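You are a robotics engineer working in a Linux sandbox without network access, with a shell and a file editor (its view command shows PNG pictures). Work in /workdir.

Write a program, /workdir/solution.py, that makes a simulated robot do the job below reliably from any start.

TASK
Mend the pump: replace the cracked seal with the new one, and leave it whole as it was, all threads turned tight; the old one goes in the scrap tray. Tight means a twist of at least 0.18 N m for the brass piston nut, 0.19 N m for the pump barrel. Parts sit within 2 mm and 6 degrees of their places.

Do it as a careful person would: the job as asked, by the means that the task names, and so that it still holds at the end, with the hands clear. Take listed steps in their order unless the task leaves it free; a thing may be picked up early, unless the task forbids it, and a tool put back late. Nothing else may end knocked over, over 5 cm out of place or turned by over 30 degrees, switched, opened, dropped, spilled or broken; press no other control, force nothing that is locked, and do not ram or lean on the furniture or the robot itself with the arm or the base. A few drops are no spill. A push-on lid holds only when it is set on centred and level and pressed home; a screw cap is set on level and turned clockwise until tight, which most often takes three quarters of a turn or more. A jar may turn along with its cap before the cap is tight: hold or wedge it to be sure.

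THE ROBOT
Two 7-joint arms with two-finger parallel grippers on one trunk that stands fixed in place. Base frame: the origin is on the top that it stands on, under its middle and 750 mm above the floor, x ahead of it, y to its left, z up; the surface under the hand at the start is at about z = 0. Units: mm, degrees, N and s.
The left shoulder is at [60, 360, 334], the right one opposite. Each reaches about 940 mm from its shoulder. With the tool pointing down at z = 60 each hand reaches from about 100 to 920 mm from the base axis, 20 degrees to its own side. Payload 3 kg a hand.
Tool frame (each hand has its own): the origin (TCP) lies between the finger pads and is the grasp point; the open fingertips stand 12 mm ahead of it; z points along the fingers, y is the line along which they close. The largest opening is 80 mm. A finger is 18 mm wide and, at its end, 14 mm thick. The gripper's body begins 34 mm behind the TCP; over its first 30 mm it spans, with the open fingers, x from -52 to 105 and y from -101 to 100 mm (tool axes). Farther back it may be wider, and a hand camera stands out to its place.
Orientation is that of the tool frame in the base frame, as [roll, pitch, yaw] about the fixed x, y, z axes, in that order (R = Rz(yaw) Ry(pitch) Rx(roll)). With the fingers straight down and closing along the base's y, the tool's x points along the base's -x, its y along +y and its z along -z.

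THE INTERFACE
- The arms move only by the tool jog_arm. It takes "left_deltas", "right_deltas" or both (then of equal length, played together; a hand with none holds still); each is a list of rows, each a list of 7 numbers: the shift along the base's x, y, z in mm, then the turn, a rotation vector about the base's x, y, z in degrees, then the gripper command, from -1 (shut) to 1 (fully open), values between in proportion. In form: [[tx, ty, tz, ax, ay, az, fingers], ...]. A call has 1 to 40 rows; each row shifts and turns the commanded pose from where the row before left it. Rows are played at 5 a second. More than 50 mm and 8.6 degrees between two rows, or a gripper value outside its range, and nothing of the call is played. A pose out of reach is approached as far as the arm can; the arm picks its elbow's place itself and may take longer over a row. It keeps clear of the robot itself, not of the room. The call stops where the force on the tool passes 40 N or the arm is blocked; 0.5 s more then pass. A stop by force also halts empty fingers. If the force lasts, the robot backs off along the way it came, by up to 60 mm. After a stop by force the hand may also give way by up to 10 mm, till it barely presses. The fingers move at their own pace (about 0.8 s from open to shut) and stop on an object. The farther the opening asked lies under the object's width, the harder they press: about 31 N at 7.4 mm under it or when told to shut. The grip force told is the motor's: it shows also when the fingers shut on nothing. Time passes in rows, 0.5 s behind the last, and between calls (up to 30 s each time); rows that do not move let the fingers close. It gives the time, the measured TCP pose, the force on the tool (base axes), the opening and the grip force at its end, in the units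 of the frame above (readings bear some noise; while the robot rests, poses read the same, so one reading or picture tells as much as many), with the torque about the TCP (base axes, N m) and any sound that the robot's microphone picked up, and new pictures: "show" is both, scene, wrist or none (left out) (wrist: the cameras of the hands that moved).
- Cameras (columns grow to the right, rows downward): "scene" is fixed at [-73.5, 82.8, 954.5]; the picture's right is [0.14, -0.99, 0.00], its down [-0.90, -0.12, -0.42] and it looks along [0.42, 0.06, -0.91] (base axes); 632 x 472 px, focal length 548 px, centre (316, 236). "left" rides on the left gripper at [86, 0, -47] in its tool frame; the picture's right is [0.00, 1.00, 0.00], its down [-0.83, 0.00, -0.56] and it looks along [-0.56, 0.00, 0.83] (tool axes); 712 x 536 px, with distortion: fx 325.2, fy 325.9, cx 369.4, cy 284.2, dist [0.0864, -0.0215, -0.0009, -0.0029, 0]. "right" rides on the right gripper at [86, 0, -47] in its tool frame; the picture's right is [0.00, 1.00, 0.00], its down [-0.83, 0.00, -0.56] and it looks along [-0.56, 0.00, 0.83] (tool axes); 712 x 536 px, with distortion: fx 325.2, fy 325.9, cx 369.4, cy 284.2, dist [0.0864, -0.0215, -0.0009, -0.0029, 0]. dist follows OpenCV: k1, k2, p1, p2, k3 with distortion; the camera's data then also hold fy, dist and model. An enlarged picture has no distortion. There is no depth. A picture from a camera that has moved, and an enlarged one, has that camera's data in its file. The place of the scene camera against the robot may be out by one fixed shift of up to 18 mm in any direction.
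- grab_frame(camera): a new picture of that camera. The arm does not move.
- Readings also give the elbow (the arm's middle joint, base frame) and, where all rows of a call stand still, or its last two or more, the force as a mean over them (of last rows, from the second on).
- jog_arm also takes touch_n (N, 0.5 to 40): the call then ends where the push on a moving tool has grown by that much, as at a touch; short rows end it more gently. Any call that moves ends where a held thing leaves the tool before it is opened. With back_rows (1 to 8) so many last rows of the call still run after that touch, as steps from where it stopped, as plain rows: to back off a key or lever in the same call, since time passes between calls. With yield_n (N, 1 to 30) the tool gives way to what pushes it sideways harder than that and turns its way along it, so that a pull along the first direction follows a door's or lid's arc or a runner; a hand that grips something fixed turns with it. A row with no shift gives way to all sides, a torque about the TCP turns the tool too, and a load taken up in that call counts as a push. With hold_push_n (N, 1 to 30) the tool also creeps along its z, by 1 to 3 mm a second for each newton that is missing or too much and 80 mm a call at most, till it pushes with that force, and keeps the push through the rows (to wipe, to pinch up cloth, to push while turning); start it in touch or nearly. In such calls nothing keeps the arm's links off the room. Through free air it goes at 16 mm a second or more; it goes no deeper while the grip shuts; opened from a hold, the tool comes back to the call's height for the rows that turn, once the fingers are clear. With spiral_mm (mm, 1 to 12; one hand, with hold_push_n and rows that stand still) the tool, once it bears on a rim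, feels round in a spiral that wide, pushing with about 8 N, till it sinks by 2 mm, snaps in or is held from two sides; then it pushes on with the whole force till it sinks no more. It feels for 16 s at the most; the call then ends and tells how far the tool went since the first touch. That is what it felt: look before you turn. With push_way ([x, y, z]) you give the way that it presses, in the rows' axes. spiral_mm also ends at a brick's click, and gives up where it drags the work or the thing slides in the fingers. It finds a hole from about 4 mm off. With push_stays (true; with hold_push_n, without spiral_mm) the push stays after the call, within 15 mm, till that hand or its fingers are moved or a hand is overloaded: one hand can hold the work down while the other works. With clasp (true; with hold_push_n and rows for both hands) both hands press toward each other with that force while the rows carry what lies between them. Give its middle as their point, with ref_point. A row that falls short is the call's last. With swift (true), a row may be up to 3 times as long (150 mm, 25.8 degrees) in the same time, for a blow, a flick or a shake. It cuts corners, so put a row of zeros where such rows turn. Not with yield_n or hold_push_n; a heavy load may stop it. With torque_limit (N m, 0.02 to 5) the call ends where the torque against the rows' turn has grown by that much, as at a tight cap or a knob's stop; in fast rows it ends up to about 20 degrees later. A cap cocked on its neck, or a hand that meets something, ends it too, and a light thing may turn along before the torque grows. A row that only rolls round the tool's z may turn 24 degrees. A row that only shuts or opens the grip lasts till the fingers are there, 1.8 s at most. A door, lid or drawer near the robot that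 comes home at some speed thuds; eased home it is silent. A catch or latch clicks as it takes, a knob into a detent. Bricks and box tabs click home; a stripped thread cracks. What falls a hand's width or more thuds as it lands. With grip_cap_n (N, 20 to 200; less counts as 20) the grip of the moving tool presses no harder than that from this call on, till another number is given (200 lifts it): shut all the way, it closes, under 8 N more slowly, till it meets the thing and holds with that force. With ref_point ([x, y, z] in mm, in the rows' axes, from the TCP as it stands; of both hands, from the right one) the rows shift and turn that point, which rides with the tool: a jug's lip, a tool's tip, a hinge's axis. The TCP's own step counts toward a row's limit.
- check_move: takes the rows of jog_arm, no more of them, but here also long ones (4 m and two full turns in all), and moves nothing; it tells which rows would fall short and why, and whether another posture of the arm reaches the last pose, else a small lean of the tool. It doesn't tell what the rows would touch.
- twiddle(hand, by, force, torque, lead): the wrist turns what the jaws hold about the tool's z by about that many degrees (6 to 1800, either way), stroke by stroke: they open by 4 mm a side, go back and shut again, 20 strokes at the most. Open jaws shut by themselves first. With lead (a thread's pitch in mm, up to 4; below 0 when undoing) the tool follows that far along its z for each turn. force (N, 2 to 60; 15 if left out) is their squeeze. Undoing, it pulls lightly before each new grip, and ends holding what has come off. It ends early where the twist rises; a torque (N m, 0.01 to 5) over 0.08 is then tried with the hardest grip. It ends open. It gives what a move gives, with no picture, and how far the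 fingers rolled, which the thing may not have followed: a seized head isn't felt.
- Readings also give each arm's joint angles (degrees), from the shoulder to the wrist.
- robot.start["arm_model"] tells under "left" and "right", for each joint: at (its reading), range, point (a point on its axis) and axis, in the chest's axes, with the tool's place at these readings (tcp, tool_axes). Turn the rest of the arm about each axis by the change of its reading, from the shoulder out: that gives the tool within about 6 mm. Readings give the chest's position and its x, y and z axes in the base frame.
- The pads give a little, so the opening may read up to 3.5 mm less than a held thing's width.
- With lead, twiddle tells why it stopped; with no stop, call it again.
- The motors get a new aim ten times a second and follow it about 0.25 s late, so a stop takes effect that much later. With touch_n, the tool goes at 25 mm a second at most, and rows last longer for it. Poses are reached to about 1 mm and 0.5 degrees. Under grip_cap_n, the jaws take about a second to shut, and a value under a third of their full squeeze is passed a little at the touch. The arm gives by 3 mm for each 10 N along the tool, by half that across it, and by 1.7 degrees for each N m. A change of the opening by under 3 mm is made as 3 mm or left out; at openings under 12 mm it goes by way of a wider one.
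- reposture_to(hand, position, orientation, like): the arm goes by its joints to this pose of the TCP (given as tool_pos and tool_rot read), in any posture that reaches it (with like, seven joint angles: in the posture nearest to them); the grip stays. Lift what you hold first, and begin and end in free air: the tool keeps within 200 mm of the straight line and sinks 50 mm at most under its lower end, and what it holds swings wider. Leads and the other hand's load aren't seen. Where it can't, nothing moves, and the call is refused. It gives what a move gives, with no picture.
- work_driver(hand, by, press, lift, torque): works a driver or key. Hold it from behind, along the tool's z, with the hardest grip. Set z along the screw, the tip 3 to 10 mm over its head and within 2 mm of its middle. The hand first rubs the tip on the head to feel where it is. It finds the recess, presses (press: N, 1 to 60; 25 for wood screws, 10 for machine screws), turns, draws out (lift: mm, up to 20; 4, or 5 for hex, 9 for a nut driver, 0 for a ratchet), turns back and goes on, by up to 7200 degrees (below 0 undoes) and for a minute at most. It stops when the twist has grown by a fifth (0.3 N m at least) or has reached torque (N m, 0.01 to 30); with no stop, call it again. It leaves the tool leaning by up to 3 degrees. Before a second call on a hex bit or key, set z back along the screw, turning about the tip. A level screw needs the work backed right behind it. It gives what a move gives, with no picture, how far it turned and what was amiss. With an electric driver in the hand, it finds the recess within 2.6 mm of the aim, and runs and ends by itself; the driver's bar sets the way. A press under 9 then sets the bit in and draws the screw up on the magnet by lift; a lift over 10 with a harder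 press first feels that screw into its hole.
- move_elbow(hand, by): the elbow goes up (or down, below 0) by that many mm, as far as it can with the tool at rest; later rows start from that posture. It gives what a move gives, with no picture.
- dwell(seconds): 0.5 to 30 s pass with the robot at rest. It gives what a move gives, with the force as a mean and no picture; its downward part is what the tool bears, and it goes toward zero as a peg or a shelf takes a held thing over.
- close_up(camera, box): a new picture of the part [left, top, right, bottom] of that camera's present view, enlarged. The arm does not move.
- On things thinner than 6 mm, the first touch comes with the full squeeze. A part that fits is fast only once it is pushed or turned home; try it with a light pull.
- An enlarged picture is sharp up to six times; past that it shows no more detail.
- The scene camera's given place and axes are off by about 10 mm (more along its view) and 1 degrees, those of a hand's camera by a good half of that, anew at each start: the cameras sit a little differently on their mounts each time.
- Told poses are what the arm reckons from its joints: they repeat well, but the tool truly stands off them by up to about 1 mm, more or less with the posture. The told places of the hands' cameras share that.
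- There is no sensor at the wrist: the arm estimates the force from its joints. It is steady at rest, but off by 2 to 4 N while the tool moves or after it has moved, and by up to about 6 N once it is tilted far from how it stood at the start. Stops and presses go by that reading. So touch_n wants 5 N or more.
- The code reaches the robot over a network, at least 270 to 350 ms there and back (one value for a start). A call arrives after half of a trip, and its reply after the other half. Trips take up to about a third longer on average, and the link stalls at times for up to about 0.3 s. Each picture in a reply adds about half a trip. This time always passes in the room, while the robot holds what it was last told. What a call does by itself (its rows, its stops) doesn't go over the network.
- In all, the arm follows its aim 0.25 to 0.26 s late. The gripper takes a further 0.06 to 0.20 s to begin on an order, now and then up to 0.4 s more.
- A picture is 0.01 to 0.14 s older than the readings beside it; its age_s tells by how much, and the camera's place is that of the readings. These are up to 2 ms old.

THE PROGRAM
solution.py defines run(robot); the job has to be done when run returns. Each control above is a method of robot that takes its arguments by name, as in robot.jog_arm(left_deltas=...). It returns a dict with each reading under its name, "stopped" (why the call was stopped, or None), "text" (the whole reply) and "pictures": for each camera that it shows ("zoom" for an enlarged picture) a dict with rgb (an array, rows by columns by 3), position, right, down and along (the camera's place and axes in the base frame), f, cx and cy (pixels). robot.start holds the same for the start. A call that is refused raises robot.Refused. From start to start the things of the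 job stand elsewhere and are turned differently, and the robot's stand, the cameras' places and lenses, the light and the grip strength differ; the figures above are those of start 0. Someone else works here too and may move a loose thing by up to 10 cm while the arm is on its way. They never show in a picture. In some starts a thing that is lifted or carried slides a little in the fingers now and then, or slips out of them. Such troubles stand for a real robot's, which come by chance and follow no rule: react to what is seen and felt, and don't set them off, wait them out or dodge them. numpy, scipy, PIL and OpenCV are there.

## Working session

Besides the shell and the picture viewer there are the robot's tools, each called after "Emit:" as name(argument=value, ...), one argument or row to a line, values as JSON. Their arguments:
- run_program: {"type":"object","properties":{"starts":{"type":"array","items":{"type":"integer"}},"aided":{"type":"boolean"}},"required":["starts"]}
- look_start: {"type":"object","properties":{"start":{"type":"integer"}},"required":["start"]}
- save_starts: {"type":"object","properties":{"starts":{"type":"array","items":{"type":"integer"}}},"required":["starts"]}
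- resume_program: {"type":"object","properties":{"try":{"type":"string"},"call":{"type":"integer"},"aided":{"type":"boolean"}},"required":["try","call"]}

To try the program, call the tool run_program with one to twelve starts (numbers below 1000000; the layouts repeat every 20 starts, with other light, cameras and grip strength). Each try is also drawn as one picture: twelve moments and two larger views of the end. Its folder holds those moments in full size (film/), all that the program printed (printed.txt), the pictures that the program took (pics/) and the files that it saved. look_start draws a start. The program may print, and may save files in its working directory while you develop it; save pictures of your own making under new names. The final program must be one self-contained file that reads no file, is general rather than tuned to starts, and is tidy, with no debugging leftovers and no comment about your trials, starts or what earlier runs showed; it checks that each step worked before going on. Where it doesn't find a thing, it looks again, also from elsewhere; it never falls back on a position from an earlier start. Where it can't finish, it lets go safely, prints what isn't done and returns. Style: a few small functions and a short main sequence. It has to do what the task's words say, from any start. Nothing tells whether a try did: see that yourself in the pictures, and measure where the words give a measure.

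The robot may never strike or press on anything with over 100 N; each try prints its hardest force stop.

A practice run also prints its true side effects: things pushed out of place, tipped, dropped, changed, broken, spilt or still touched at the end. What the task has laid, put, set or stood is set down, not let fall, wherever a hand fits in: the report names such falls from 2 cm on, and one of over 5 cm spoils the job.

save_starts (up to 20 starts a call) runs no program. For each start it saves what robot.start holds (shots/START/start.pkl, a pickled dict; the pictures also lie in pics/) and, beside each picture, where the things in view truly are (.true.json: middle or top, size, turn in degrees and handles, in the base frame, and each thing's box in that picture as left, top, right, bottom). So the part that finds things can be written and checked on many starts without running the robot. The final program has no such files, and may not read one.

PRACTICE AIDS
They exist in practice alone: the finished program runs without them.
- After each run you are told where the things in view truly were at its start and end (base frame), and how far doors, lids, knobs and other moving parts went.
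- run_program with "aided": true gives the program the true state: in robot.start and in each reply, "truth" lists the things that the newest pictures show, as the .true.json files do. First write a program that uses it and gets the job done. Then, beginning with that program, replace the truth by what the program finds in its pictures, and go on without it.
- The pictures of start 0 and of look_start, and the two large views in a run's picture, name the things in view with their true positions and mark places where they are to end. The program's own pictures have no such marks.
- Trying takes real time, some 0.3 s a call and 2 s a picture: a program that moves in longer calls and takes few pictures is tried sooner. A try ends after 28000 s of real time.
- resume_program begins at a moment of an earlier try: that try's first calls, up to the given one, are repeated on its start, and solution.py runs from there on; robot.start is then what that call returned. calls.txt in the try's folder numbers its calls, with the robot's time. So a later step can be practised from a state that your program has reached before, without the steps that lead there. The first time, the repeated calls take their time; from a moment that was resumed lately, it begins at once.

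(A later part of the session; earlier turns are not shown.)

```bash
cd /workdir; time python3 dev/t_fit.py 2>&1 | cut -c1-170; cat dev/t_dims.py; cat runs/011_start1/printed.txt | head -60 | cut -c1-220
```

```text
fix [3.72 2.35 6.02 0.04 0.01 0.05] [355.16 110.25  30.  ] [-0.07 -0.02 -0.    0.21  0.1  -0.08  0.02  0.16  0.02  0.14 -0.03 -0.2 ]
1 barrel high            err [0.11 0.28 0.1 ] lean [0. 0. 0.] 0 q 0.99 neg [0.22 0.99 0.07] 0.2s
1 barrel low             err [0.08 0.22 0.1 ] lean [0. 0. 0.] 0 q 0.93 neg [0.93 0.13 0.17] 0.2s
1 barrel low             err [ 0.1   0.25 -0.13] lean [0. 0. 0.] 0 q 0.95 neg [0.51 0.13 0.1 ] 0.2s
1 barrel first stroke    err [ 0.12 -0.05 -0.  ] lean [0. 0. 0.] 0 q 0.96 neg [0.18 0.96 0.06] 0.2s
1 barrel held            err [0.17 0.73 0.11] lean [ 0.66 -0.12  0.  ] 1 q 0.95 neg [0.88 0.88 0.05] 0.2s
1 nut cracked on pump    err [-0.89  0.2   0.62] lean [0. 0. 0.] 0 q 0.75 neg [0.74 0.23 0.29] 0.2s
1 nut first stroke       err [0.16 0.59 0.02] lean [0. 0. 0.] 0 q 0.57 neg [0.31 0.56 0.28] 0.2s
1 nut held               err [-0.57  0.07 -0.85] lean [-0.49  0.36  0.  ] 0 q 0.82 neg [0.2  0.8  0.28] 0.2s
1 cracked on pump        err [0.04 0.17 0.43] lean [0. 0. 0.] 0 q 0.81 neg [0.48 0.8  0.29] 0.3s
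1 cracked held           err [ 0.33  0.5  -0.26] lean [ 1.67 -0.57  0.01] 2 q 0.73 neg [0.63 0.65 0.12] 0.3s
1 cracked in tray        err [-0.32 -0.13  1.37] lean [0. 0. 0.] 0 q 0.91 neg [0.9  0.91 0.28] 0.3s
1 new on bench           err [ 0.43 -0.3   1.15] lean [0. 0. 0.] 0 q 0.99 neg [0.99 0.51 0.12] 0.3s
1 new on bench           err [ 0.46 -0.3   0.24] lean [0. 0. 0.] 0 q 0.95 neg [0.96 0.95 0.17] 0.3s
1 new held               err [0.   0.77 0.18] lean [0.13 0.06 0.  ] 0 q 0.80 neg [0.8  0.81 0.17] 0.3s
1 new on pump            err [ 0.02 -0.23  0.1 ] lean [0. 0. 0.] 0 q 0.86 neg [0.47 0.86 0.27] 0.3s
1 nut on bench           err [ 0.4  -0.24  0.95] lean [0. 0. 0.] 0 q 0.89 neg [0.43 0.33 0.02] 0.3s
1 nut on bench           err [ 0.16 -0.52  0.36] lean [0. 0. 0.] 0 q 0.86 neg [0.27 0.29 0.08] 0.3s
1 nut held               err [-0.01  1.22 -0.57] lean [-0.77  0.2   0.01] 0 q 0.85 neg [0.17 0.84 0.25] 0.3s
1 nut screwed            err [ 0.5   0.22 -0.63] lean [0. 0. 0.] 0 q 0.71 neg [0.7  0.25 0.17] 0.2s
1 nut screwed            err [-0.39 -0.11 -0.45] lean [0. 0. 0.] 0 q 0.71 neg [0.71 0.22 0.21] 0.2s
1 nut new on pump        err [-0.52  0.23 -0.22] lean [0. 0. 0.] 0 q 0.74 neg [0.28 0.76 0.23] 0.2s
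1 barrel on bench        err [-0.22  0.4  -0.04] lean [0. 0. 0.] 0 q 0.99 neg [0.99 0.99 0.05] 0.2s
1 barrel held            err [ 0.13  0.4  -0.09] lean [ 0.4   0.22 -0.  ] 0 q 0.94 neg [0.93 0.93 0.08] 0.3s
1 barrel screwed         err [ 0.35  0.08 -0.43] lean [0. 0. 0.] 0 q 0.95 neg [0.95 0.14 0.3 ] 0.2s
1 barrel screwed         err [-0.23  0.13 -0.73] lean [0. 0. 0.] 0 q 0.95 neg [0.35 0.38 0.18] 0.2s
1 barrel end             err [-0.2   0.34  0.07] lean [0. 0. 0.] 0 q 0.97 neg [0.97 0.97 0.1 ] 0.2s
fix [-2.08  3.59  1.81  0.04  0.09  0.04] [355.72 110.33  30.  ] [-0.08 -0.1  -0.02  0.43  0.06  0.01 -0.    0.06 -0.01  0.19 -0.04 -0.33]
15 barrel high            err [0.63 0.35 0.28] lean [0. 0. 0.] 0 q 0.96 neg [0.96 0.1  0.1 ] 0.3s
15 barrel low             err [0.67 0.31 0.04] lean [0. 0. 0.] 0 q 0.95 neg [0.95 0.22 0.16] 0.3s
15 barrel low             err [ 0.62  0.32 -0.17] lean [0. 0. 0.] 0 q 0.98 neg [0.98 0.13 0.12] 0.3s
15 barrel first stroke    err [ 0.49  0.23 -0.16] lean [0. 0. 0.] 0 q 0.93 neg [0.93 0.93 0.05] 0.2s
15 barrel held            err [ 0.95 -0.14 -0.7 ] lean [ 0.46 -0.5   0.  ] 1 q 0.95 neg [0.38 0.87 0.07] 0.2s
15 nut cracked on pump    err [-0.99  0.16  1.28] lean [0. 0. 0.] 0 q 0.75 neg [0.73 0.27 0.23] 0.2s
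15 nut first stroke       err [ 0.77  0.67 -0.42] lean [0. 0. 0.] 0 q 0.56 neg [0.2  0.55 0.13] 0.2s
15 nut held               err [0.56 0.61 0.33] lean [-0.37  0.24 -0.  ] 0 q 0.82 neg [0.17 0.81 0.26] 0.2s
15 cracked on pump        err [0.35 0.03 0.8 ] lean [0. 0. 0.] 0 q 0.83 neg [0.83 0.83 0.26] 0.2s
15 cracked held           err [ 0.67 -0.2   0.22] lean [ 0.13 -0.36 -0.  ] 0 q 0.80 neg [0.79 0.78 0.19] 0.2s
15 cracked in tray        err [0.43 0.46 1.53] lean [0. 0. 0.] 0 q 0.91 neg [0.91 0.91 0.28] 0.2s
15 new on bench           err [ 0.02 -0.39  1.43] lean [0. 0. 0.] 0 q 0.97 neg [0.97 0.54 0.13] 0.2s
15 new on bench           err [ 0.23 -0.1   0.36] lean [0. 0. 0.] 0 q 0.92 neg [0.91 0.92 0.2 ] 0.3s
15 new held               err [ 0.24  0.16 -0.42] lean [ 0.47 -0.18  0.  ] 0 q 0.82 neg [0.81 0.81 0.24] 0.3s
15 new on pump            err [0.88 0.35 0.72] lean [0. 0. 0.] 0 q 0.86 neg [0.85 0.86 0.28] 0.3s
15 nut on bench           err [ 0.64 -0.34  0.86] lean [0. 0. 0.] 0 q 0.89 neg [0.27 0.3  0.04] 0.3s
15 nut on bench           err [ 0.99 -0.64  0.41] lean [0. 0. 0.] 0 q 0.91 neg [0.23 0.34 0.09] 0.3s
15 nut held               err [-0.02 -0.87 -0.92] lean [-0.94  0.3   0.  ] 0 q 0.81 neg [0.11 0.81 0.18] 0.4s
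15 nut screwed            err [ 0.75  0.01 -0.16] lean [0. 0. 0.] 0 q 0.72 neg [0.71 0.16 0.17] 0.3s
15 nut screwed            err [ 1.88  0.82 -1.38] lean [0. 0. 0.] 0 q 0.67 neg [0.69 0.21 0.21] 0.3s
15 nut new on pump        err [ 0.38  0.35 -0.62] lean [0. 0. 0.] 0 q 0.77 neg [0.75 0.28 0.24] 0.3s
15 barrel on bench        err [ 0.76 -0.22  0.09] lean [0. 0. 0.] 0 q 0.97 neg [0.97 0.97 0.04] 0.3s
15 barrel held            err [ 0.53  0.13 -0.66] lean [ 0.   -0.26  0.  ] 0 q 0.96 neg [0.96 0.97 0.09] 0.2s
15 barrel screwed         err [ 0.5   0.25 -0.35] lean [0. 0. 0.] 0 q 0.96 neg [0.34 0.15 0.17] 0.2s
15 barrel screwed         err [ 0.36  0.44 -0.82] lean [0. 0. 0.] 0 q 0.95 neg [0.37 0.35 0.11] 0.2s
15 barrel end             err [0.55 0.18 0.38] lean [0. 0. 0.] 0 q 0.87 neg [0.87 0.12 0.13] 0.2s
fix [ 0.22 -1.56 -5.88  0.03 -0.1  -0.06] [355.01 109.66  30.  ] [ 0.12 -0.11 -0.02  0.62 -0.12  0.06 -0.01 -0.29  0.    0.15 -0.03 -0.36]
18 barrel high            err [-0.13 -0.39  0.39] lean [0. 0. 0.] 0 q 0.98 neg [0.98 0.98 0.16] 0.3s
18 barrel low             err [ 0.15 -0.32 -0.14] lean [0. 0. 0.] 0 q 0.95 neg [0.95 0.08 0.13] 0.3s
18 barrel low             err [-0.09 -0.34 -0.17] lean [0. 0. 0.] 0 q 1.00 neg [1.   0.14 0.13] 0.2s
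18 barrel first stroke    err [-0.03 -0.77  0.04] lean [0. 0. 0.] 0 q 0.96 neg [0.19 0.96 0.08] 0.2s
18 barrel held            err [-0.07 -0.43 -0.66] lean [0.24 0.   0.  ] 0 q 0.96 neg [0.95 0.95 0.09] 0.2s
18 nut cracked on pump    err [-1.1  -0.22  0.57] lean [0. 0. 0.] 0 q 0.70 neg [0.69 0.28 0.24] 0.2s
18 nut first stroke       err [ 0.02 -0.21 -1.06] lean [0. 0. 0.] 0 q 0.54 neg [0.3  0.52 0.2 ] 0.2s
18 nut held               err [0.66 0.81 0.08] lean [-0.01  0.24  0.  ] 0 q 0.84 neg [0.33 0.82 0.16] 0.2s
18 cracked on pump        err [-0.06 -0.87  0.2 ] lean [0. 0. 0.] 0 q 0.80 neg [0.49 0.8  0.27] 0.2s
18 cracked held           err [ 0.49  0.2  -0.57] lean [-0.02 -0.17  0.  ] 0 q 0.79 neg [0.79 0.45 0.16] 0.2s
18 cracked in tray        err [-0.4  -1.21  1.61] lean [0. 0. 0.] 0 q 0.92 neg [0.92 0.92 0.27] 0.2s
18 new on bench           err [ 0.19 -1.14  0.87] lean [0. 0. 0.] 0 q 0.99 neg [0.99 0.53 0.05] 0.2s
18 new on bench           err [ 29.86  29.2  -53.05] lean [0. 0. 0.] 0 q 0.30 neg [0.27 0.   0.28] 0.2s
18 new held               err [ -7.57 -10.96  -7.36] lean [0. 0. 0.] 0 q 0.00 neg [0. 0. 0.] 0.2s
18 new on pump            err [ -5.13  -7.46 -10.08] lean [0. 0. 0.] 0 q 0.00 neg [0. 0. 0.] 0.2s
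18 nut on bench           err [ 0.34 -0.66  0.45] lean [0. 0. 0.] 0 q 0.86 neg [0.45 0.28 0.03] 0.3s
18 nut on bench           err [ 0.07 -0.91  0.12] lean [0. 0. 0.] 0 q 0.91 neg [0.4  0.9  0.07] 0.3s
18 nut held               err [ 0.88  0.34 -0.4 ] lean [-0.17  0.91  0.  ] 0 q 0.84 neg [0.3  0.81 0.21] 0.3s
18 nut screwed            err [-0.64 -0.11  0.24] lean [0. 0. 0.] 0 q 0.87 neg [0.87 0.22 0.23] 0.2s
18 nut screwed            err [-0.62 -0.   -0.42] lean [0. 0. 0.] 0 q 0.84 neg [0.84 0.2  0.23] 0.2s
18 nut screwed            err [-0.19  0.27 -0.84] lean [0. 0. 0.] 0 q 0.77 neg [0.17 0.76 0.23] 0.2s
18 nut new on pump        err [-0.22 -1.5   0.64] lean [0. 0. 0.] 0 q 0.88 neg [0.21 0.33 0.23] 0.3s
18 barrel on bench        err [ 0.59 -0.11 -0.27] lean [0. 0. 0.] 0 q 0.99 neg [0.99 0.99 0.06] 0.2s
18 barrel held            err [-0.04 -0.1  -0.52] lean [0.65 0.61 0.  ] 1 q 0.95 neg [0.37 0.93 0.11] 0.2s
18 barrel screwed         err [-0.09 -0.41  0.07] lean [0. 0. 0.] 0 q 0.90 neg [0.35 0.35 0.21] 0.2s
18 barrel end             err [ 0.35 -0.37 -0.18] lean [0. 0. 0.] 0 q 0.97 neg [0.31 0.97 0.17] 0.2s
from t_fit import *
from dataclasses import replace
data={}
for s in (1,15,18):
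    LOG=pickle.load(open(f'runs/011_start{s}/log.pkl','rb'))
    fix=calib([l['pic'] for l in LOG[:3]],np.array([355,110,30.]))
    for l in LOG:
        for part,key,name in ((NUT,'nut','brass piston nut'),(OLD,'cracked','cracked seal'),(NEW,'new','new seal')):
            if l['tag'].startswith(key) and not (s==18 and key=='new') and (key!='nut' or 'held' in l['tag'] or 'bench' in l['tag']):
                t=[t for t in l['truth'] if t['name']==name][0]; v=View(l['pic'],fix)
                f,lean,q=fit(v,part,np.array(t['centre'])-part.height/2*UP+[2,-2,1],(5,5,6) if 'held' in l['tag'] else (5,5,3),may_lean='held' in l['tag'])
                print(s,l['tag'],f+part.height/2*UP-t['centre'],'%.2f'%q)
                data.setdefault(key=='nut',[]).append((v,f,lean,v.slopes(1.5)))
for nut,part in ((True,NUT),(False,NEW)):
    rings=list(part.rings)+([] if nut else [(18.4,3)])
    for r,z in rings:
        best=[]
        for dr,dz in product(np.arange(-1.2,1.21,.15),np.arange(-1.2,1.21,.3)):
            tot=[]
            for v,f,lean,sl in data[nut]:
                p,t=outline(replace(part,rings=((r,z),),walls=()),lean.inv().apply(v.origin-f))
                if len(p)<3: continue
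                p=p*[(r+dr)/r,(r+dr)/r,1]+[0,0,dz]
                px=v.pixels(f+lean.apply(p)); tg=unit(v.pixels(f+lean.apply(p+.1*t))-px)
                a,b=edge_contrast(sl,px,tg); tot.append((np.sqrt(a+.002)-np.sqrt(b+.002)).mean())
            best.append((np.mean(tot) if tot else 0,r+dr,z+dz))
        print((r,z),np.array(sorted(best)[-3:]).ravel())
parked t=2.4 pos [279.4 590.1 400.3] err [-175.2  300.7   82.7] yaw 0.0 lean [0.1 0. ] F [ 1.2 -1.9 -1.5] T [0.32 0.34 0.05] w 80.0 0.1 q [-47 -44   0 148   0  76 -47]  
      pump barrel [355.0, 110.0, 84.0] yaw -90.0 tilt 0 [30.0, 138.0]
      pump barrel [355.0, 110.0, 84.0] yaw -90.0 tilt 0 [30.0, 138.0]
      pump barrel [355.0, 110.0, 84.0] yaw -90.0 tilt 0 [30.0, 138.0]
   settle t=13.2 pos [355.6 109.8 118.6] err [-0.  -0.1  0.6] yaw 179.9 lean [-0.2  0. ] F [ 1.7  0.7 -0.1] T [ 0.16  0.42 -0.09] w 80.0 0.0 q [  15   28   42  125  -30   38 -101]  
   settle t=14.2 pos [354.3 109.9 118.5] err [-0.7 -0.2  0.5] yaw 179.9 lean [-0.2  0. ] F [ 1.2  0.9 -0.3] T [ 0.1   0.46 -0.1 ] w 80.0 0.0 q [  15   28   42  125  -30   38 -101]  
   settle t=15.2 pos [355.7 110.  118.5] err [-0.  -0.2  0.5] yaw 179.9 lean [-0.2  0. ] F [ 1.4  0.6 -0.2] T [ 0.16  0.48 -0.1 ] w 80.0 0.1 q [  15   28   42  125  -30   38 -101]  
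   settle t=16.3 pos [354.2 109.8 118.4] err [-0.8 -0.4  0.4] yaw 179.9 lean [-0.2  0. ] F [ 1.6  0.5 -0.5] T [ 0.18  0.49 -0.07] w 80.0 0.1 q [  15   28   42  125  -30   38 -101]  
stroke t=23.0 pos [355.1 110.6 119.9] err [0.1 0.4 1.9] yaw -116.7 lean [0.1 0.3] F [4.5 3.3 2.9] T [ 0.15  0.32 -0.21] w 50.0 25.1 q [   5   34   53  124  -42   42 -158]  
      pump barrel [355.0, 110.0, 85.0] yaw 164.0 tilt 0 [31.0, 139.0]
stroke t=31.9 pos [355.2 110.7 120.9] err [0.2  0.5  1.46] yaw -116.7 lean [0.2 0.4] F [ 3.3  3.2 -1.1] T [ 0.29  0.1  -0.02] w 50.8 27.9 q [   4   34   53  124  -42   42 -157]  
stroke t=40.3 pos [354.9 110.3 122. ] err [-0.1   0.1   1.12] yaw -116.8 lean [ 0.2 -0. ] F [1.2 0.1 2.2] T [-0.09  0.18  0.05] w 50.2 26.3 q [   4   34   54  124  -42   43 -157]  
stroke t=48.6 pos [355.1 110.4 123.7] err [0.1  0.2  1.38] yaw -116.7 lean [ 0.2 -0.1] F [3.8 1.6 2.4] T [-0.06  0.36 -0.08] w 50.6 27.0 q [   5   33   53  124  -40   42 -158]  
stroke t=56.9 pos [354.4 110.  124.1] err [-0.6  -0.2   0.34] yaw -116.8 lean [-0.1 -0. ] F [ 2.1  0.8 -1.1] T [ 0.01  0.27 -0.05] w 50.4 26.8 q [   4   33   54  124  -40   43 -158]  
free after 5
      pump barrel [354.0, 109.0, 179.0] yaw 123.0 tilt 1 [125.0, 234.0]
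   >> right joints allow a turn about the tool's z of: [140.0, -270.0] | stopped in row 5 (right hand): the force on the tool changed by as much as was asked; the commanded pose now lies on the row's line, as far along a
barrel down t=69.2 pos [200.8 129.7  89.7] err [0. 0. 0.] yaw 60.0 lean [0.3 0.1] F [ 1.9 -0.3 -0.3] T [0.24 0.4  0.12] w 50.4 26.6 q [ 34  24  37 134 -30  30  35] STOP stopped in row 5 (right hand): the force on the too
      brass piston nut [355.0, 110.0, 103.0] yaw -90.0 tilt 0 [90.0, 116.0]
      cracked seal [355.0, 110.0, 94.0] yaw -90.0 tilt 0 [87.0, 101.0]
   settle t=79.0 pos [354.8 110.2 114.8] err [-0.3  0.5  0.3] yaw 0.2 lean [-0.3  0.3] F [ 0.7  1.7 -1.9] T [0.08 0.21 0.05] w 36.3 0.2 q [ 30  24  27 126 -18  34  70]  
   settle t=80.0 pos [354.8 110.2 114.8] err [-0.5  0.7  0.3] yaw 0.2 lean [-0.3  0.3] F [ 0.7  1.7 -1.9] T [0.07 0.2  0.05] w 36.3 0.0 q [ 30  24  27 126 -18  34  70]  
   settle t=81.0 pos [355.1 109.1 114.7] err [-0.4 -0.2  0.2] yaw 0.2 lean [-0.3  0.4] F [ 0.9  2.3 -2.3] T [ 0.02  0.25 -0.01] w 36.3 0.0 q [ 30  24  27 126 -18  34  70]  
   settle t=82.1 pos [354.8 110.1 114.7] err [-0.6 -0.1  0.2] yaw 0.2 lean [-0.3  0.3] F [ 1.   2.2 -1.5] T [ 0.07  0.32 -0.05] w 36.3 0.1 q [ 30  24  27 126 -18  34  70]  
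stroke t=86.8 pos [354.9 110.3 115.1] err [-0.5  0.1  0.6] yaw -116.9 lean [0.4 0.4] F [-0.1  1.3  3.4] T [0.22 0.18 0.  ] w 23.5 27.1 q [  -6   47   65  122  -58   51 -148]  
      brass piston nut [355.0, 110.0, 103.0] yaw -46.0 tilt 0 [90.0, 116.0]
stroke t=96.1 pos [354.9 110.2 116.1] err [-0.5   0.    0.88] yaw -116.6 lean [0.4 0.1] F [0.6 0.4 2.7] T [ 0.31  0.49 -0.09] w 23.5 27.0 q [  -6   46   66  122  -58   51 -148]  
stroke t=104.5 pos [355.  110.5 116.5] err [-0.4   0.3   0.56] yaw -116.9 lean [0.5 0.3] F [-1.5  1.5  1.7] T [ 0.13  0.19 -0.15] w 23.5 26.4 q [  -6   47   66  122  -58   51 -148]  
stroke t=112.8 pos [354.7 109.9 117.4] err [-0.7  -0.3   0.74] yaw -116.7 lean [0.4 0.1] F [-3.2 -0.2  2.4] T [ 0.07  0.38 -0.06] w 23.5 26.9 q [  -6   46   66  122  -58   52 -148]  
stroke t=120.9 pos [354.7 109.8 117.9] err [-0.7  -0.4   0.52] yaw -116.6 lean [0.3 0.2] F [-1.5 -0.8  0.6] T [0.19 0.49 0.11] w 23.5 27.1 q [  -6   46   66  122  -58   52 -148]  
stroke t=129.0 pos [354.8 110.2 118.6] err [-0.6  0.   0.5] yaw -116.8 lean [0.4 0.3] F [-0.2 -0.4  3.1] T [0.13 0.34 0.07] w 23.5 26.7 q [  -6   47   66  122  -58   52 -148]  
stroke t=137.5 pos [354.9 110.1 119.2] err [-0.5  -0.1   0.38] yaw -116.9 lean [0.4 0.2] F [-1.2 -1.1  2.5] T [ 0.19  0.21 -0.18] w 23.5 27.3 q [  -6   47   66  122  -58   52 -148]  
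stroke t=145.7 pos [354.7 109.9 119.9] err [-0.7  -0.3   0.36] yaw -116.7 lean [0.4 0.2] F [ 0.  -0.3  1.1] T [ 0.02  0.51 -0.02] w 23.5 27.0 q [  -6   46   66  122  -58   52 -148]  
stroke t=153.8 pos [354.7 109.8 120.4] err [-0.7  -0.4   0.14] yaw -116.6 lean [0.2 0.2] F [-3.2 -1.2  1. ] T [0.09 0.24 0.01] w 23.5 26.8 q [  -6   46   66  122  -58   52 -149]  
stroke t=162.2 pos [355.2 110.3 120.9] err [-0.2   0.1  -0.08] yaw -116.6 lean [0.4 0.3] F [1.1 1.3 0.3] T [0.18 0.37 0.16] w 23.5 27.2 q [  -7   47   67  122  -58   52 -148]  
free after 10
      brass piston nut [355.0, 110.0, 148.0] yaw 63.0 tilt 0 [134.0, 161.0]
   >> right joints allow a turn about the tool's z of: [150.0, -230.0] | stopped in row 7 (right hand): the force on the tool changed by as much as was asked; the commanded pose now lies on the row's line, as far along a
nut down t=173.8 pos [251.5 260.9  24.8] err [0. 0. 0.] yaw 90.0 lean [-0.3 -0.1] F [1.5 1.3 2.4] T [ 0.12  0.16 -0.06] w 23.5 27.1 q [ 42  51  33 100 -40  42   6] STOP stopped in row 7 (right hand): the force on the too
      cracked seal [355.0, 110.0, 94.0] yaw -90.0 tilt 0 [87.0, 101.0]
   settle t=182.3 pos [355.5 110.  101.4] err [-1.1 -1.   0.4] yaw 60.0 lean [ 0.  -0.1] F [ 0.3  1.6 -0.9] T [ 0.05  0.19 -0.1 ] w 59.6 0.1 q [ 22  28  35 125 -28  35  17]  
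   settle t=183.4 pos [355.4 110.  101.3] err [-0.7 -1.   0.3] yaw 60.0 lean [ 0.  -0.1] F [ 0.3  1.7 -1. ] T [ 0.04  0.21 -0.11] w 59.6 0.0 q [ 22  28  35 125 -28  35  17]  
   settle t=184.6 pos [354.3 109.9 101.2] err [-1.4 -1.1  0.2] yaw 60.0 lean [ 0.  -0.1] F [ 0.1  1.7 -0.7] T [ 0.03  0.25 -0.04] w 59.6 0.0 q [ 22  28  35 125 -28  35  17]  
   settle t=185.6 pos [355.4 110.8 101.2] err [-1.  -0.3  0.2] yaw 60.0 lean [ 0.  -0.1] F [ 0.1  1.4 -1.1] T [ 0.02  0.18 -0.08] w 59.6 0.1 q [ 22  28  35 125 -28  35  17]  
grip old t=187.7 pos [355.3 110.8 101.1] err [-1.1 -0.3  0.1] yaw 60.0 lean [ 0.  -0.1] F [ 0.   1.4 -1. ] T [ 0.03  0.18 -0.07] w 43.9 27.1 q [ 22  28  35 125 -28  35  17]  
up t=189.2 pos [354.8 110.1 111.9] err [-0.2  0.1 -0.1] yaw 59.9 lean [0.1 0. ] F [ 5.8  4.7 -3.1] T [ 0.21  0.45 -0.16] w 43.9 27.1 q [ 21  26  36 125 -26  36  16]  
      cracked seal [353.0, 108.0, 143.0] yaw -89.0 tilt 2 [135.0, 151.0]
   >> right joints allow a turn about the tool's z of: [130.0, -300.0] | stopped in row 7 (right hand): the force on the tool changed by as much as was asked; the commanded pose now lies on the row's line, as far along a
old down t=197.1 pos [378.8 -99.4  18.1] err [0. 0. 0.] yaw 0.3 lean [-0.1 -0.2] F [1.5 1.7 1.3] T [0.03 0.45 0.02] w 43.7 26.7 q [ 19  23  13 149 -33  10  63] STOP stopped in row 7 (right hand): the force on the tool ch
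      cracked seal [378.0, -99.0, 11.0] yaw -148.0 tilt 0 [4.0, 18.0]
      new seal [257.0, 28.0, 7.0] yaw -112.0 tilt 0 [0.0, 14.0]
      new seal [257.0, 28.0, 7.0] yaw -112.0 tilt 0 [0.0, 14.0]
   settle t=210.4 pos [256.8  27.8  14.1] err [-0.5 -0.5  0.1] yaw 59.9 lean [-0.3  0.2] F [ 0.3  0.8 -1.1] T [0.24 0.27 0.05] w 55.6 0.0 q [ 30  28  24 143 -47  15  38]  
   settle t=211.5 pos [257.9  27.9  14.3] err [ 0.4 -0.6  0.3] yaw 59.9 lean [-0.3  0.2] F [-0.2  0.6 -0.8] T [0.23 0.19 0.06] w 55.6 0.1 q [ 30  28  24 143 -47  15  37]  
   settle t=212.6 pos [256.7  27.6  13.8] err [ 0.1 -1.  -0.2] yaw 59.9 lean [-0.3  0.2] F [-0.3  0.4 -0.4] T [ 0.23  0.16 -0.04] w 55.6 0.1 q [ 30  28  24 143 -47  15  38]  
   settle t=213.7 pos [256.7  28.9  14.2] err [-0.2 -0.1  0.2] yaw 59.9 lean [-0.3  0.2] F [-0.5  0.1 -0.6] T [ 0.22  0.09 -0.05] w 55.6 0.2 q [ 30  28  24 143 -47  15  38]  
grip new t=215.6 pos [256.7  28.8  14.1] err [-0.2 -0.2  0.1] yaw 59.9 lean [-0.3  0.2] F [-0.6  0.1 -0.5] T [ 0.2   0.09 -0.05] w 43.9 26.7 q [ 30  28  24 143 -47  15  38]  
      new seal [355.0, 108.0, 133.0] yaw -112.0 tilt 0 [126.0, 140.0]
   settle t=221.3 pos [354.9 110.3 121.7] err [-0.1 -0.5 -0.3] yaw 59.9 lean [-0.3  0.2] F [ 1.8  1.2 -1.9] T [ 0.11  0.43 -0.12] w 43.9 26.7 q [ 16  27  41 125 -28  38  17]  
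   settle t=222.3 pos [355.  110.2 121.8] err [-0.1 -0.3 -0.2] yaw 59.9 lean [-0.3  0.2] F [ 1.7  1.2 -1.8] T [ 0.1   0.43 -0.11] w 43.9 27.0 q [ 16  27  41 125 -28  38  17]  
real	1m22.562s
user	1m20.939s
sys	0m4.633s
```

View /workdir/start0/pics/000_scene.png

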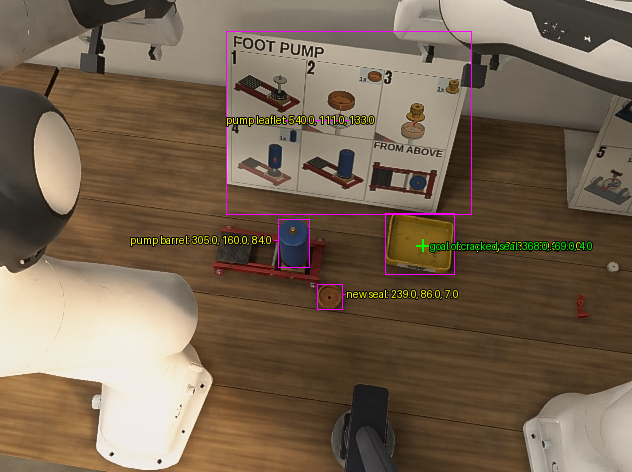

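```bash
cd /workdir; cat tmp/exp013.py; echo ------; cat runs/013_start3/printed.txt | cut -c1-200 | sed -e 's/ q \[.*//' | tail -90; cat runs/013_start3/calls.txt | tail -5; ls runs/013_start3
```

```text
import sys, re; sys.path.insert(0, '/workdir')
from lib import *
P = np.array([355., 110.])
def G(w): return float(np.clip(w / 40 - 1, -1, 1))
def yaw_of(A, name):
    r = A.robot.close_up(camera=A.side, box=[250, 250, 450, 400])
    for t in r['truth']:
        if name in t['name']: return t['yaw'], t['foot_top_z'][0]
def still(A, n=4): return [[0, 0, 0, 0, 0, 0, A.grip]] * n
def regrip(A, width, w, dz):
    rows = [[0, 0, dz, 0, 0, 0, A.grip], [0, 0, 0, 0, 0, 0, G(width + 9)]]
    A.grip = G(width + 9); rows += A.roll_rows(w - A.wrist())
    A.grip = -1; rows += [[0, 0, 0, 0, 0, 0, -1]]
    return rows
def brief(A, tag, name=None):
    m = A.rot.as_matrix(); r = A.r
    keys = ('clock', 'left_', 'right_', 'chest', 'right joints')
    txt = ' | '.join(l for l in r['text'].split('\n') if not l.startswith(keys))
    print(tag, 't=%.0f z=%.1f yaw=%.0f Tz=%.2f Fz=%.1f w=%.1f g=%.0f' % (r['clock'], A.pos[2], np.degrees(np.arctan2(-m[1, 0], -m[0, 0])), A.torque[2], A.force[2], A.width, r[A.side + '_finger_force']), yaw_of(A, name) if name else '', txt[:330])
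def unscrew(A, name, width, pitch):
    for k in range(14):
        A.jog(regrip(A, width, -75, 0 if k == 0 else -4 + pitch * 0.72) + A.roll_rows(260))
        z0 = A.pos[2]
        A.go(A.aim + [0, 0, 4])
        if A.pos[2] - z0 > 2.5: print('free after', k + 1); return True

def Y(A): return yaw_of(A, 'nut')[0]
def loosen(A):
    for k in range(5):
        y0 = Y(A)
        A.jog(regrip(A, 24.5, -75, 0) + A.roll_rows(120), grip_cap_n=200)
        y = Y(A)
        print('  loosen', y0, '->', y)
        if (y - y0) % 360 > 40 and (y - y0) % 360 < 300: return y
def study(A, cap):
    print('cap', cap)
    loosen(A)
    out = []
    for k in range(3):
        A.jog(regrip(A, 24.5, 185, 0) + A.roll_rows(-260), grip_cap_n=cap); out.append(Y(A))
    print(' fast', out, 'grip', A.r['right_finger_force']); out = []
    A.jog(regrip(A, 24.5, 185, 0))
    for k in range(2):
        A.jog(A.roll_rows(-120, 4)); out.append(Y(A))
    print(' slow 4', out); out = []
    A.jog(regrip(A, 24.5, 185, 0))
    for k in range(2):
        A.jog(A.roll_rows(-40, 1)); out.append(Y(A))
    print(' slow 1', out); out = []
    for k in range(6):
        A.jog(regrip(A, 24.5, 100 + 5 * k, 0) + A.roll_rows(-25, 3)); out.append(Y(A))
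    print(' regrips', out)
def curve(A):
    y = loosen(A)
    A.jog(regrip(A, 24.5, 120, 0))
    y = Y(A)
    A.jog(A.roll_rows(-((y + 90) % 360 - 66)))
    out = []
    for k in range(34):
        A.jog(A.roll_rows(-3) + still(A, 2)); out.append((Y(A), A.torque[2], A.width))
    print('curve', ' '.join('%d:%.2f:%.1f' % o for o in out))
def run(robot):
    L = Arm(robot, 'left'); R = Arm(robot, 'right')
    L.take(robot.reposture_to(hand='left', position=[280, 590, 400], orientation=[180, 0, 180], like=[-45, -40, 0, 145, 0, 75, -45]))
    R.to([*P, 260], w=-75); R.to([*P, 160]); R.to([*P, 118], step=20)
    if not unscrew(R, 'barrel', 51, 2): return
    B = (200, 130)
    if R.to([*P, 215], step=15)['stopped']: print('slipped'); return
    R.to([*B, 215]); R.to([*B, 100]); R.to([*B, 75], touch_n=6, step=3)
    R.fingers(75); R.to([*B, 160]); R.fingers(36)
    R.to([*P, 160], w=-75); R.to([*P, 115], step=20)
    study(R, 200)
    if R.r['right_finger_force'] > 35: study(R, 25)
    curve(R); curve(R)
    R.fingers(60); R.to([*P, 200])
------
   >> right joints allow a turn about the tool's z of: [320.0, -80.0] | stopped in row 6 (right hand): the force on the tool changed by as much as was asked; the commanded pose now lies on the row's l
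cap 200
  loosen -90.0 -> -6.0
 fast [-91.0, -91.0, -91.0] grip 31.6
 slow 4 [-91.0, -92.0]
 slow 1 [-92.0, -92.0]
 regrips [-92.0, -92.0, -92.0, -92.0, -92.0, -92.0]
  loosen -92.0 -> -92.0
  loosen -92.0 -> -92.0
  loosen -92.0 -> -92.0
  loosen -92.0 -> -92.0
  loosen -92.0 -> -91.0
   >> right hand out of reach, approached as far as the arm can: row 13 (row 13: the arm would meet the robot's body; short by 0.0 mm and 15.0 degrees) | right joints allow a turn about the tool's z o
   >> right hand out of reach, approached as far as the arm can: row 1 (row 1: the arm would meet the robot's body; short by 0.0 mm and 3.0 degrees) | right joints allow a turn about the tool's z of: 
   >> right hand out of reach, approached as far as the arm can: row 1 (row 1: the arm would meet the robot's body; short by 0.0 mm and 3.0 degrees) | right joints allow a turn about the tool's z of: 
   >> right hand out of reach, approached as far as the arm can: row 1 (row 1: the arm would meet the robot's body; short by 0.0 mm and 3.0 degrees) | right joints allow a turn about the tool's z of: 
   >> right hand out of reach, approached as far as the arm can: row 1 (row 1: the arm would meet the robot's body; short by 0.0 mm and 3.0 degrees) | right joints allow a turn about the tool's z of: 
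   >> right hand out of reach, approached as far as the arm can: row 1 (row 1: the arm would meet the robot's body; short by 0.0 mm and 3.0 degrees) | right joints allow a turn about the tool's z of: 
   >> right hand out of reach, approached as far as the arm can: row 1 (row 1: the arm would meet the robot's body; short by 0.0 mm and 3.0 degrees) | right joints allow a turn about the tool's z of: 
   >> right hand out of reach, approached as far as the arm can: row 1 (row 1: the arm would meet the robot's body; short by 0.0 mm and 3.0 degrees) | right joints allow a turn about the tool's z of: 
   >> right hand out of reach, approached as far as the arm can: row 1 (row 1: the arm would meet the robot's body; short by 0.0 mm and 3.0 degrees) | right joints allow a turn about the tool's z of: 
   >> right hand out of reach, approached as far as the arm can: row 1 (row 1: the arm would meet the robot's body; short by 0.0 mm and 3.0 degrees) | right joints allow a turn about the tool's z of: 
   >> right hand out of reach, approached as far as the arm can: row 1 (row 1: the arm would meet the robot's body; short by 0.0 mm and 3.0 degrees) | right joints allow a turn about the tool's z of: 
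   >> right hand out of reach, approached as far as the arm can: row 1 (row 1: the arm would meet the robot's body; short by 0.0 mm and 3.0 degrees) | right joints allow a turn about the tool's z of: 
   >> right hand out of reach, approached as far as the arm can: row 1 (row 1: the arm would meet the robot's body; short by 0.0 mm and 3.0 degrees) | right joints allow a turn about the tool's z of: 
   >> right hand out of reach, approached as far as the arm can: row 1 (row 1: the arm would meet the robot's body; short by 0.0 mm and 3.0 degrees) | right joints allow a turn about the tool's z of: 
   >> right hand out of reach, approached as far as the arm can: row 1 (row 1: the arm would meet the robot's body; short by 0.0 mm and 3.0 degrees) | right joints allow a turn about the tool's z of: 
   >> right hand out of reach, approached as far as the arm can: row 1 (row 1: the arm would meet the robot's body; short by 0.0 mm and 3.0 degrees) | right joints allow a turn about the tool's z of: 
   >> right hand out of reach, approached as far as the arm can: row 1 (row 1: the arm would meet the robot's body; short by 0.0 mm and 3.0 degrees) | right joints allow a turn about the tool's z of: 
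   >> right hand out of reach, approached as far as the arm can: row 1 (row 1: the arm would meet the robot's body; short by 0.0 mm and 3.0 degrees) | right joints allow a turn about the tool's z of: 
   >> right hand out of reach, approached as far as the arm can: row 1 (row 1: the arm would meet the robot's body; short by 0.0 mm and 3.0 degrees) | right joints allow a turn about the tool's z of: 
   >> right hand out of reach, approached as far as the arm can: row 1 (row 1: the arm would meet the robot's body; short by 0.0 mm and 3.0 degrees) | right joints allow a turn about the tool's z of: 
   >> right hand out of reach, approached as far as the arm can: row 1 (row 1: the arm would meet the robot's body; short by 0.0 mm and 3.0 degrees) | right joints allow a turn about the tool's z of: 
   >> right hand out of reach, approached as far as the arm can: row 1 (row 1: the arm would meet the robot's body; short by 0.0 mm and 3.0 degrees) | right joints allow a turn about the tool's z of: 
   >> right hand out of reach, approached as far as the arm can: row 1 (row 1: the arm would meet the robot's body; short by 0.0 mm and 3.0 degrees) | right joints allow a turn about the tool's z of: 
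   >> right hand out of reach, approached as far as the arm can: row 1 (row 1: the arm would meet the robot's body; short by 0.0 mm and 3.0 degrees) | right joints allow a turn about the tool's z of: 
   >> right hand out of reach, approached as far as the arm can: row 1 (row 1: the arm would meet the robot's body; short by 0.0 mm and 3.0 degrees) | right joints allow a turn about the tool's z of: 
   >> right hand out of reach, approached as far as the arm can: row 1 (row 1: the arm would meet the robot's body; short by 0.0 mm and 3.0 degrees) | right joints allow a turn about the tool's z of: 
   >> right hand out of reach, approached as far as the arm can: row 1 (row 1: the arm would meet the robot's body; short by 0.0 mm and 3.0 degrees) | right joints allow a turn about the tool's z of: 
   >> right hand out of reach, approached as far as the arm can: row 1 (row 1: the arm would meet the robot's body; short by 0.0 mm and 3.0 degrees) | right joints allow a turn about the tool's z of: 
   >> right hand out of reach, approached as far as the arm can: row 1 (row 1: the arm would meet the robot's body; short by 0.0 mm and 3.0 degrees) | right joints allow a turn about the tool's z of: 
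   >> right hand out of reach, approached as far as the arm can: row 1 (row 1: the arm would meet the robot's body; short by 0.0 mm and 3.0 degrees) | right joints allow a turn about the tool's z of: 
   >> right hand out of reach, approached as far as the arm can: row 1 (row 1: the arm would meet the robot's body; short by 0.0 mm and 3.0 degrees) | right joints allow a turn about the tool's z of: 
   >> right hand out of reach, approached as far as the arm can: row 1 (row 1: the arm would meet the robot's body; short by 0.0 mm and 3.0 degrees) | right joints allow a turn about the tool's z of: 
   >> right hand out of reach, approached as far as the arm can: row 1 (row 1: the arm would meet the robot's body; short by 0.0 mm and 3.0 degrees) | right joints allow a turn about the tool's z of: 
   >> right hand out of reach, approached as far as the arm can: row 1 (row 1: the arm would meet the robot's body; short by 0.0 mm and 3.0 degrees) | right joints allow a turn about the tool's z of: 
   >> right hand out of reach, approached as far as the arm can: row 1 (row 1: the arm would meet the robot's body; short by 0.0 mm and 3.0 degrees) | right joints allow a turn about the tool's z of: 
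curve -92:0.30:24.2 -92:0.31:24.2 -92:0.26:24.2 -92:0.33:24.2 -92:0.23:24.2 -92:0.24:24.2 -92:0.25:24.2 -92:0.33:24.2 -92:0.27:24.2 -92:0.22:24.2 -92:0.21:24.2 -92:0.22:24.2 -92:0.28:24.2 -92:0.24:24.
  loosen -92.0 -> -92.0
  loosen -92.0 -> -92.0
  loosen -92.0 -> -92.0
  loosen -92.0 -> -92.0
  loosen -92.0 -> -91.0
   >> right hand out of reach, approached as far as the arm can: row 13 (row 13: the arm would meet the robot's body; short by 0.0 mm and 15.0 degrees) | right joints allow a turn about the tool's z o
   >> right hand out of reach, approached as far as the arm can: row 1 (row 1: the arm would meet the robot's body; short by 0.0 mm and 3.0 degrees) | right joints allow a turn about the tool's z of: 
   >> right hand out of reach, approached as far as the arm can: row 1 (row 1: the arm would meet the robot's body; short by 0.0 mm and 3.0 degrees) | right joints allow a turn about the tool's z of: 
   >> right hand out of reach, approached as far as the arm can: row 1 (row 1: the arm would meet the robot's body; short by 0.0 mm and 3.0 degrees) | right joints allow a turn about the tool's z of: 
   >> right hand out of reach, approached as far as the arm can: row 1 (row 1: the arm would meet the robot's body; short by 0.0 mm and 3.0 degrees) | right joints allow a turn about the tool's z of: 
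   >> right hand out of reach, approached as far as the arm can: row 1 (row 1: the arm would meet the robot's body; short by 0.0 mm and 3.0 degrees) | right joints allow a turn about the tool's z of: 
   >> right hand out of reach, approached as far as the arm can: row 1 (row 1: the arm would meet the robot's body; short by 0.0 mm and 3.0 degrees) | right joints allow a turn about the tool's z of: 
   >> right hand out of reach, approached as far as the arm can: row 1 (row 1: the arm would meet the robot's body; short by 0.0 mm and 3.0 degrees) | right joints allow a turn about the tool's z of: 
   >> right hand out of reach, approached as far as the arm can: row 1 (row 1: the arm would meet the robot's body; short by 0.0 mm and 3.0 degrees) | right joints allow a turn about the tool's z of: 
   >> right hand out of reach, approached as far as the arm can: row 1 (row 1: the arm would meet the robot's body; short by 0.0 mm and 3.0 degrees) | right joints allow a turn about the tool's z of: 
   >> right hand out of reach, approached as far as the arm can: row 1 (row 1: the arm would meet the robot's body; short by 0.0 mm and 3.0 degrees) | right joints allow a turn about the tool's z of: 
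   >> right hand out of reach, approached as far as the arm can: row 1 (row 1: the arm would meet the robot's body; short by 0.0 mm and 3.0 degrees) | right joints allow a turn about the tool's z of: 
   >> right hand out of reach, approached as far as the arm can: row 1 (row 1: the arm would meet the robot's body; short by 0.0 mm and 3.0 degrees) | right joints allow a turn about the tool's z of: 
   >> right hand out of reach, approached as far as the arm can: row 1 (row 1: the arm would meet the robot's body; short by 0.0 mm and 3.0 degrees) | right joints allow a turn about the tool's z of: 
   >> right hand out of reach, approached as far as the arm can: row 1 (row 1: the arm would meet the robot's body; short by 0.0 mm and 3.0 degrees) | right joints allow a turn about the tool's z of: 
   >> right hand out of reach, approached as far as the arm can: row 1 (row 1: the arm would meet the robot's body; short by 0.0 mm and 3.0 degrees) | right joints allow a turn about the tool's z of: 
   >> right hand out of reach, approached as far as the arm can: row 1 (row 1: the arm would meet the robot's body; short by 0.0 mm and 3.0 degrees) | right joints allow a turn about the tool's z of: 
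   >> right hand out of reach, approached as far as the arm can: row 1 (row 1: the arm would meet the robot's body; short by 0.0 mm and 3.0 degrees) | right joints allow a turn about the tool's z of: 
   >> right hand out of reach, approached as far as the arm can: row 1 (row 1: the arm would meet the robot's body; short by 0.0 mm and 3.0 degrees) | right joints allow a turn about the tool's z of: 
   >> right hand out of reach, approached as far as the arm can: row 1 (row 1: the arm would meet the robot's body; short by 0.0 mm and 3.0 degrees) | right joints allow a turn about the tool's z of: 
   >> right hand out of reach, approached as far as the arm can: row 1 (row 1: the arm would meet the robot's body; short by 0.0 mm and 3.0 degrees) | right joints allow a turn about the tool's z of: 
   >> right hand out of reach, approached as far as the arm can: row 1 (row 1: the arm would meet the robot's body; short by 0.0 mm and 3.0 degrees) | right joints allow a turn about the tool's z of: 
   >> right hand out of reach, approached as far as the arm can: row 1 (row 1: the arm would meet the robot's body; short by 0.0 mm and 3.0 degrees) | right joints allow a turn about the tool's z of: 
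   >> right hand out of reach, approached as far as the arm can: row 1 (row 1: the arm would meet the robot's body; short by 0.0 mm and 3.0 degrees) | right joints allow a turn about the tool's z of: 
   >> right hand out of reach, approached as far as the arm can: row 1 (row 1: the arm would meet the robot's body; short by 0.0 mm and 3.0 degrees) | right joints allow a turn about the tool's z of: 
   >> right hand out of reach, approached as far as the arm can: row 1 (row 1: the arm would meet the robot's body; short by 0.0 mm and 3.0 degrees) | right joints allow a turn about the tool's z of: 
   >> right hand out of reach, approached as far as the arm can: row 1 (row 1: the arm would meet the robot's body; short by 0.0 mm and 3.0 degrees) | right joints allow a turn about the tool's z of: 
   >> right hand out of reach, approached as far as the arm can: row 1 (row 1: the arm would meet the robot's body; short by 0.0 mm and 3.0 degrees) | right joints allow a turn about the tool's z of: 
   >> right hand out of reach, approached as far as the arm can: row 1 (row 1: the arm would meet the robot's body; short by 0.0 mm and 3.0 degrees) | right joints allow a turn about the tool's z of: 
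   >> right hand out of reach, approached as far as the arm can: row 1 (row 1: the arm would meet the robot's body; short by 0.0 mm and 3.0 degrees) | right joints allow a turn about the tool's z of: 
   >> right hand out of reach, approached as far as the arm can: row 1 (row 1: the arm would meet the robot's body; short by 0.0 mm and 3.0 degrees) | right joints allow a turn about the tool's z of: 
   >> right hand out of reach, approached as far as the arm can: row 1 (row 1: the arm would meet the robot's body; short by 0.0 mm and 3.0 degrees) | right joints allow a turn about the tool's z of: 
   >> right hand out of reach, approached as far as the arm can: row 1 (row 1: the arm would meet the robot's body; short by 0.0 mm and 3.0 degrees) | right joints allow a turn about the tool's z of: 
   >> right hand out of reach, approached as far as the arm can: row 1 (row 1: the arm would meet the robot's body; short by 0.0 mm and 3.0 degrees) | right joints allow a turn about the tool's z of: 
   >> right hand out of reach, approached as far as the arm can: row 1 (row 1: the arm would meet the robot's body; short by 0.0 mm and 3.0 degrees) | right joints allow a turn about the tool's z of: 
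curve -92:0.22:24.2 -92:0.11:24.2 -92:0.16:24.2 -92:0.04:24.2 -92:0.06:24.2 -92:0.05:24.2 -92:0.10:24.2 -92:-0.02:24.2 -92:0.06:24.2 -92:0.04:24.2 -92:0.06:24.2 -92:-0.01:24.2 -92:0.05:24.2 -92:0.10:2
   >> right hand out of reach, approached as far as the arm can: row 2 (row 2: the arm would meet the robot's body; short by 5.0 mm and 0.0 degrees) | right joints allow a turn about the tool's z of: 
224 326.0 s close_up
225 327.1 s jog_arm
226 327.4 s close_up
227 328.9 s jog_arm
228 330.1 s jog_arm
calls.txt
film
film.png
pics
printed.txt
solution.py
```

```bash
cd /workdir; time python3 dev/t_dims.py 2>&1 | cut -c1-170 | tail -16; python3 - <<'E'
import pickle
s=pickle.load(open('shots/0/start.pkl','rb'))
print(s.keys())
print(s['text'])
import pprint; pprint.pprint(s['arm_model'], width=200, compact=True)
E
```

```text
18 cracked in tray [-0.4  -1.22  1.6 ] 0.92
18 nut on bench [ 0.34 -0.46  0.19] 0.86
18 nut on bench [ 0.07 -0.93  0.14] 0.91
18 nut held [ 0.78  0.24 -0.46] 0.84
(17, 0) [ 0.28 17.3   0.9   0.28 17.    0.3   0.28 17.15  0.6 ]
(17, 2.7) [ 0.28 17.15  2.7   0.28 17.15  3.    0.29 17.    2.7 ]
(12.1, 15) [ 0.17 12.1  15.    0.17 12.25 15.3   0.18 12.25 15.  ]
(12.1, 26) [ 0.15 11.95 26.    0.15 11.5  26.3   0.15 12.1  26.  ]
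(3.2, 26) [ 0.41  2.9  26.    0.49  3.2  26.    0.51  3.05 26.  ]
(3.2, 0) [0.  4.4 0.6 0.  4.4 0.9 0.  4.4 1.2]
(21.6, 0) [ 0.28 22.2   1.2   0.29 21.9   1.2   0.31 22.05  1.2 ]
(22.3, 11.7) [ 0.2  22.45 11.7   0.21 22.3  11.7   0.21 22.45 12.  ]
(21, 14) [ 0.21 21.   14.    0.23 19.8  13.7   0.25 19.8  14.  ]
(19.6, 14) [ 0.24 19.45 14.    0.27 19.75 14.    0.28 19.6  14.  ]
(3.3, 3) [0.25 3.15 3.   0.29 3.45 3.   0.3  3.3  3.  ]
(18.4, 3) [ 0.16 19.6   3.9   0.16 19.45  3.9   0.16 19.3   4.2 ]
dict_keys(['stopped', 'text', 'clock', 'left_tool_pos', 'left_tool_rot', 'left_contact_force', 'left_torque', 'left_width', 'left_finger_force', 'left_joint angles', 'left_elbow', 'right_tool_pos', 'right_tool_rot', 'right_contact_force', 'right_torque', 'right_width', 'right_finger_force', 'right_joint angles', 'right_elbow', 'chest position', 'chest axes', 'pictures', 'arm_model'])
clock: 0.0
left_tool_pos: [502.8, 455.7, 301.3]
left_tool_rot: [-180.0, 0.0, -180.0]
left_contact_force: [0.0, -0.1, 0.1]
left_torque: [0.0, 0.0, -0.01]
left_width: 79.9
left_finger_force: 0.1
left_joint angles: [-12.6, -14.1, 0.4, 139.0, 0.1, 55.1, -12.3]
left_elbow: [63.0, 359.9, 660.9]
right_tool_pos: [481.6, -56.4, 386.3]
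right_tool_rot: [180.0, 0.0, -180.0]
right_contact_force: [-0.1, 0.0, 0.0]
right_torque: [0.01, -0.01, 0.0]
right_width: 79.9
right_finger_force: 0.0
right_joint angles: [30.8, -6.9, 4.8, 118.4, 0.6, 68.5, 35.2]
right_elbow: [94.1, -332.0, 658.0]
chest position: [0.0, -0.1, 334.0]
chest axes: [[1.0, 0.0, 0.0], [0.0, 1.0, 0.0], [0.0, 0.0, 1.0]]
{'left': {'at': [-12.62, -14.08, 0.41, 139.03, 0.09, 55.06, -12.26],
          'axis': [[0.0, 0.0, -1.0], [-0.2185, 0.9758, 0.0], [0.2375, 0.0532, -0.9699], [-0.2117, 0.9773, 0.0017], [-0.8009, -0.1745, 0.5728], [-0.2126, 0.9771, 0.0004], [0.0001, -0.0004, 1.0]],
          'point': [[60.0, 360.0, 0.0], [60.0, 360.0, 0.0], [-15.0, 343.2, 306.5], [63.2, 360.1, 326.6], [416.9, 437.0, 174.3], [416.9, 437.0, 174.3], [502.9, 455.8, 67.3]],
          'range': [[-164.0, 164.0], [-99.0, 99.0], [-164.0, 164.0], [6.0, 174.0], [-164.0, 164.0], [-33.0, 179.0], [-209.0, 119.0]],
          'slides': [False, False, False, False, False, False, False],
          'tcp': [502.9, 455.8, -32.7],
          'tool_axes': [[-1.0, -0.0002, 0.0001], [-0.0002, 1.0, 0.0004], [-0.0001, 0.0004, -1.0]]},
 'right': {'at': [30.77, -6.87, 4.76, 118.4, 0.62, 68.48, 35.25],
           'axis': [[0.0, 0.0, 1.0], [-0.5116, 0.8592, 0.0], [-0.1027, -0.0612, 0.9928], [-0.5806, 0.8141, -0.0099], [0.7594, 0.537, -0.3674], [-0.5773, 0.8165, 0.0002], [-0.0005, -0.0001, -1.0]],
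           'point': [[60.0, -360.0, 0.0], [60.0, -360.0, 0.0], [27.5, -379.3, 313.8], [94.2, -331.7, 323.6], [410.0, -107.2, 259.3], [410.0, -107.2, 259.3], [481.8, -56.5, 152.2]],
           'range': [[-164.0, 164.0], [-99.0, 99.0], [-164.0, 164.0], [6.0, 174.0], [-164.0, 164.0], [-33.0, 179.0], [-209.0, 119.0]],
           'slides': [False, False, False, False, False, False, False],
           'tcp': [481.7, -56.5, 52.2],
           'tool_axes': [[-1.0, -0.0003, 0.0005], [-0.0003, 1.0, -0.0001], [-0.0005, -0.0001, -1.0]]}}
real	0m33.164s
user	0m32.582s
sys	0m1.239s
```

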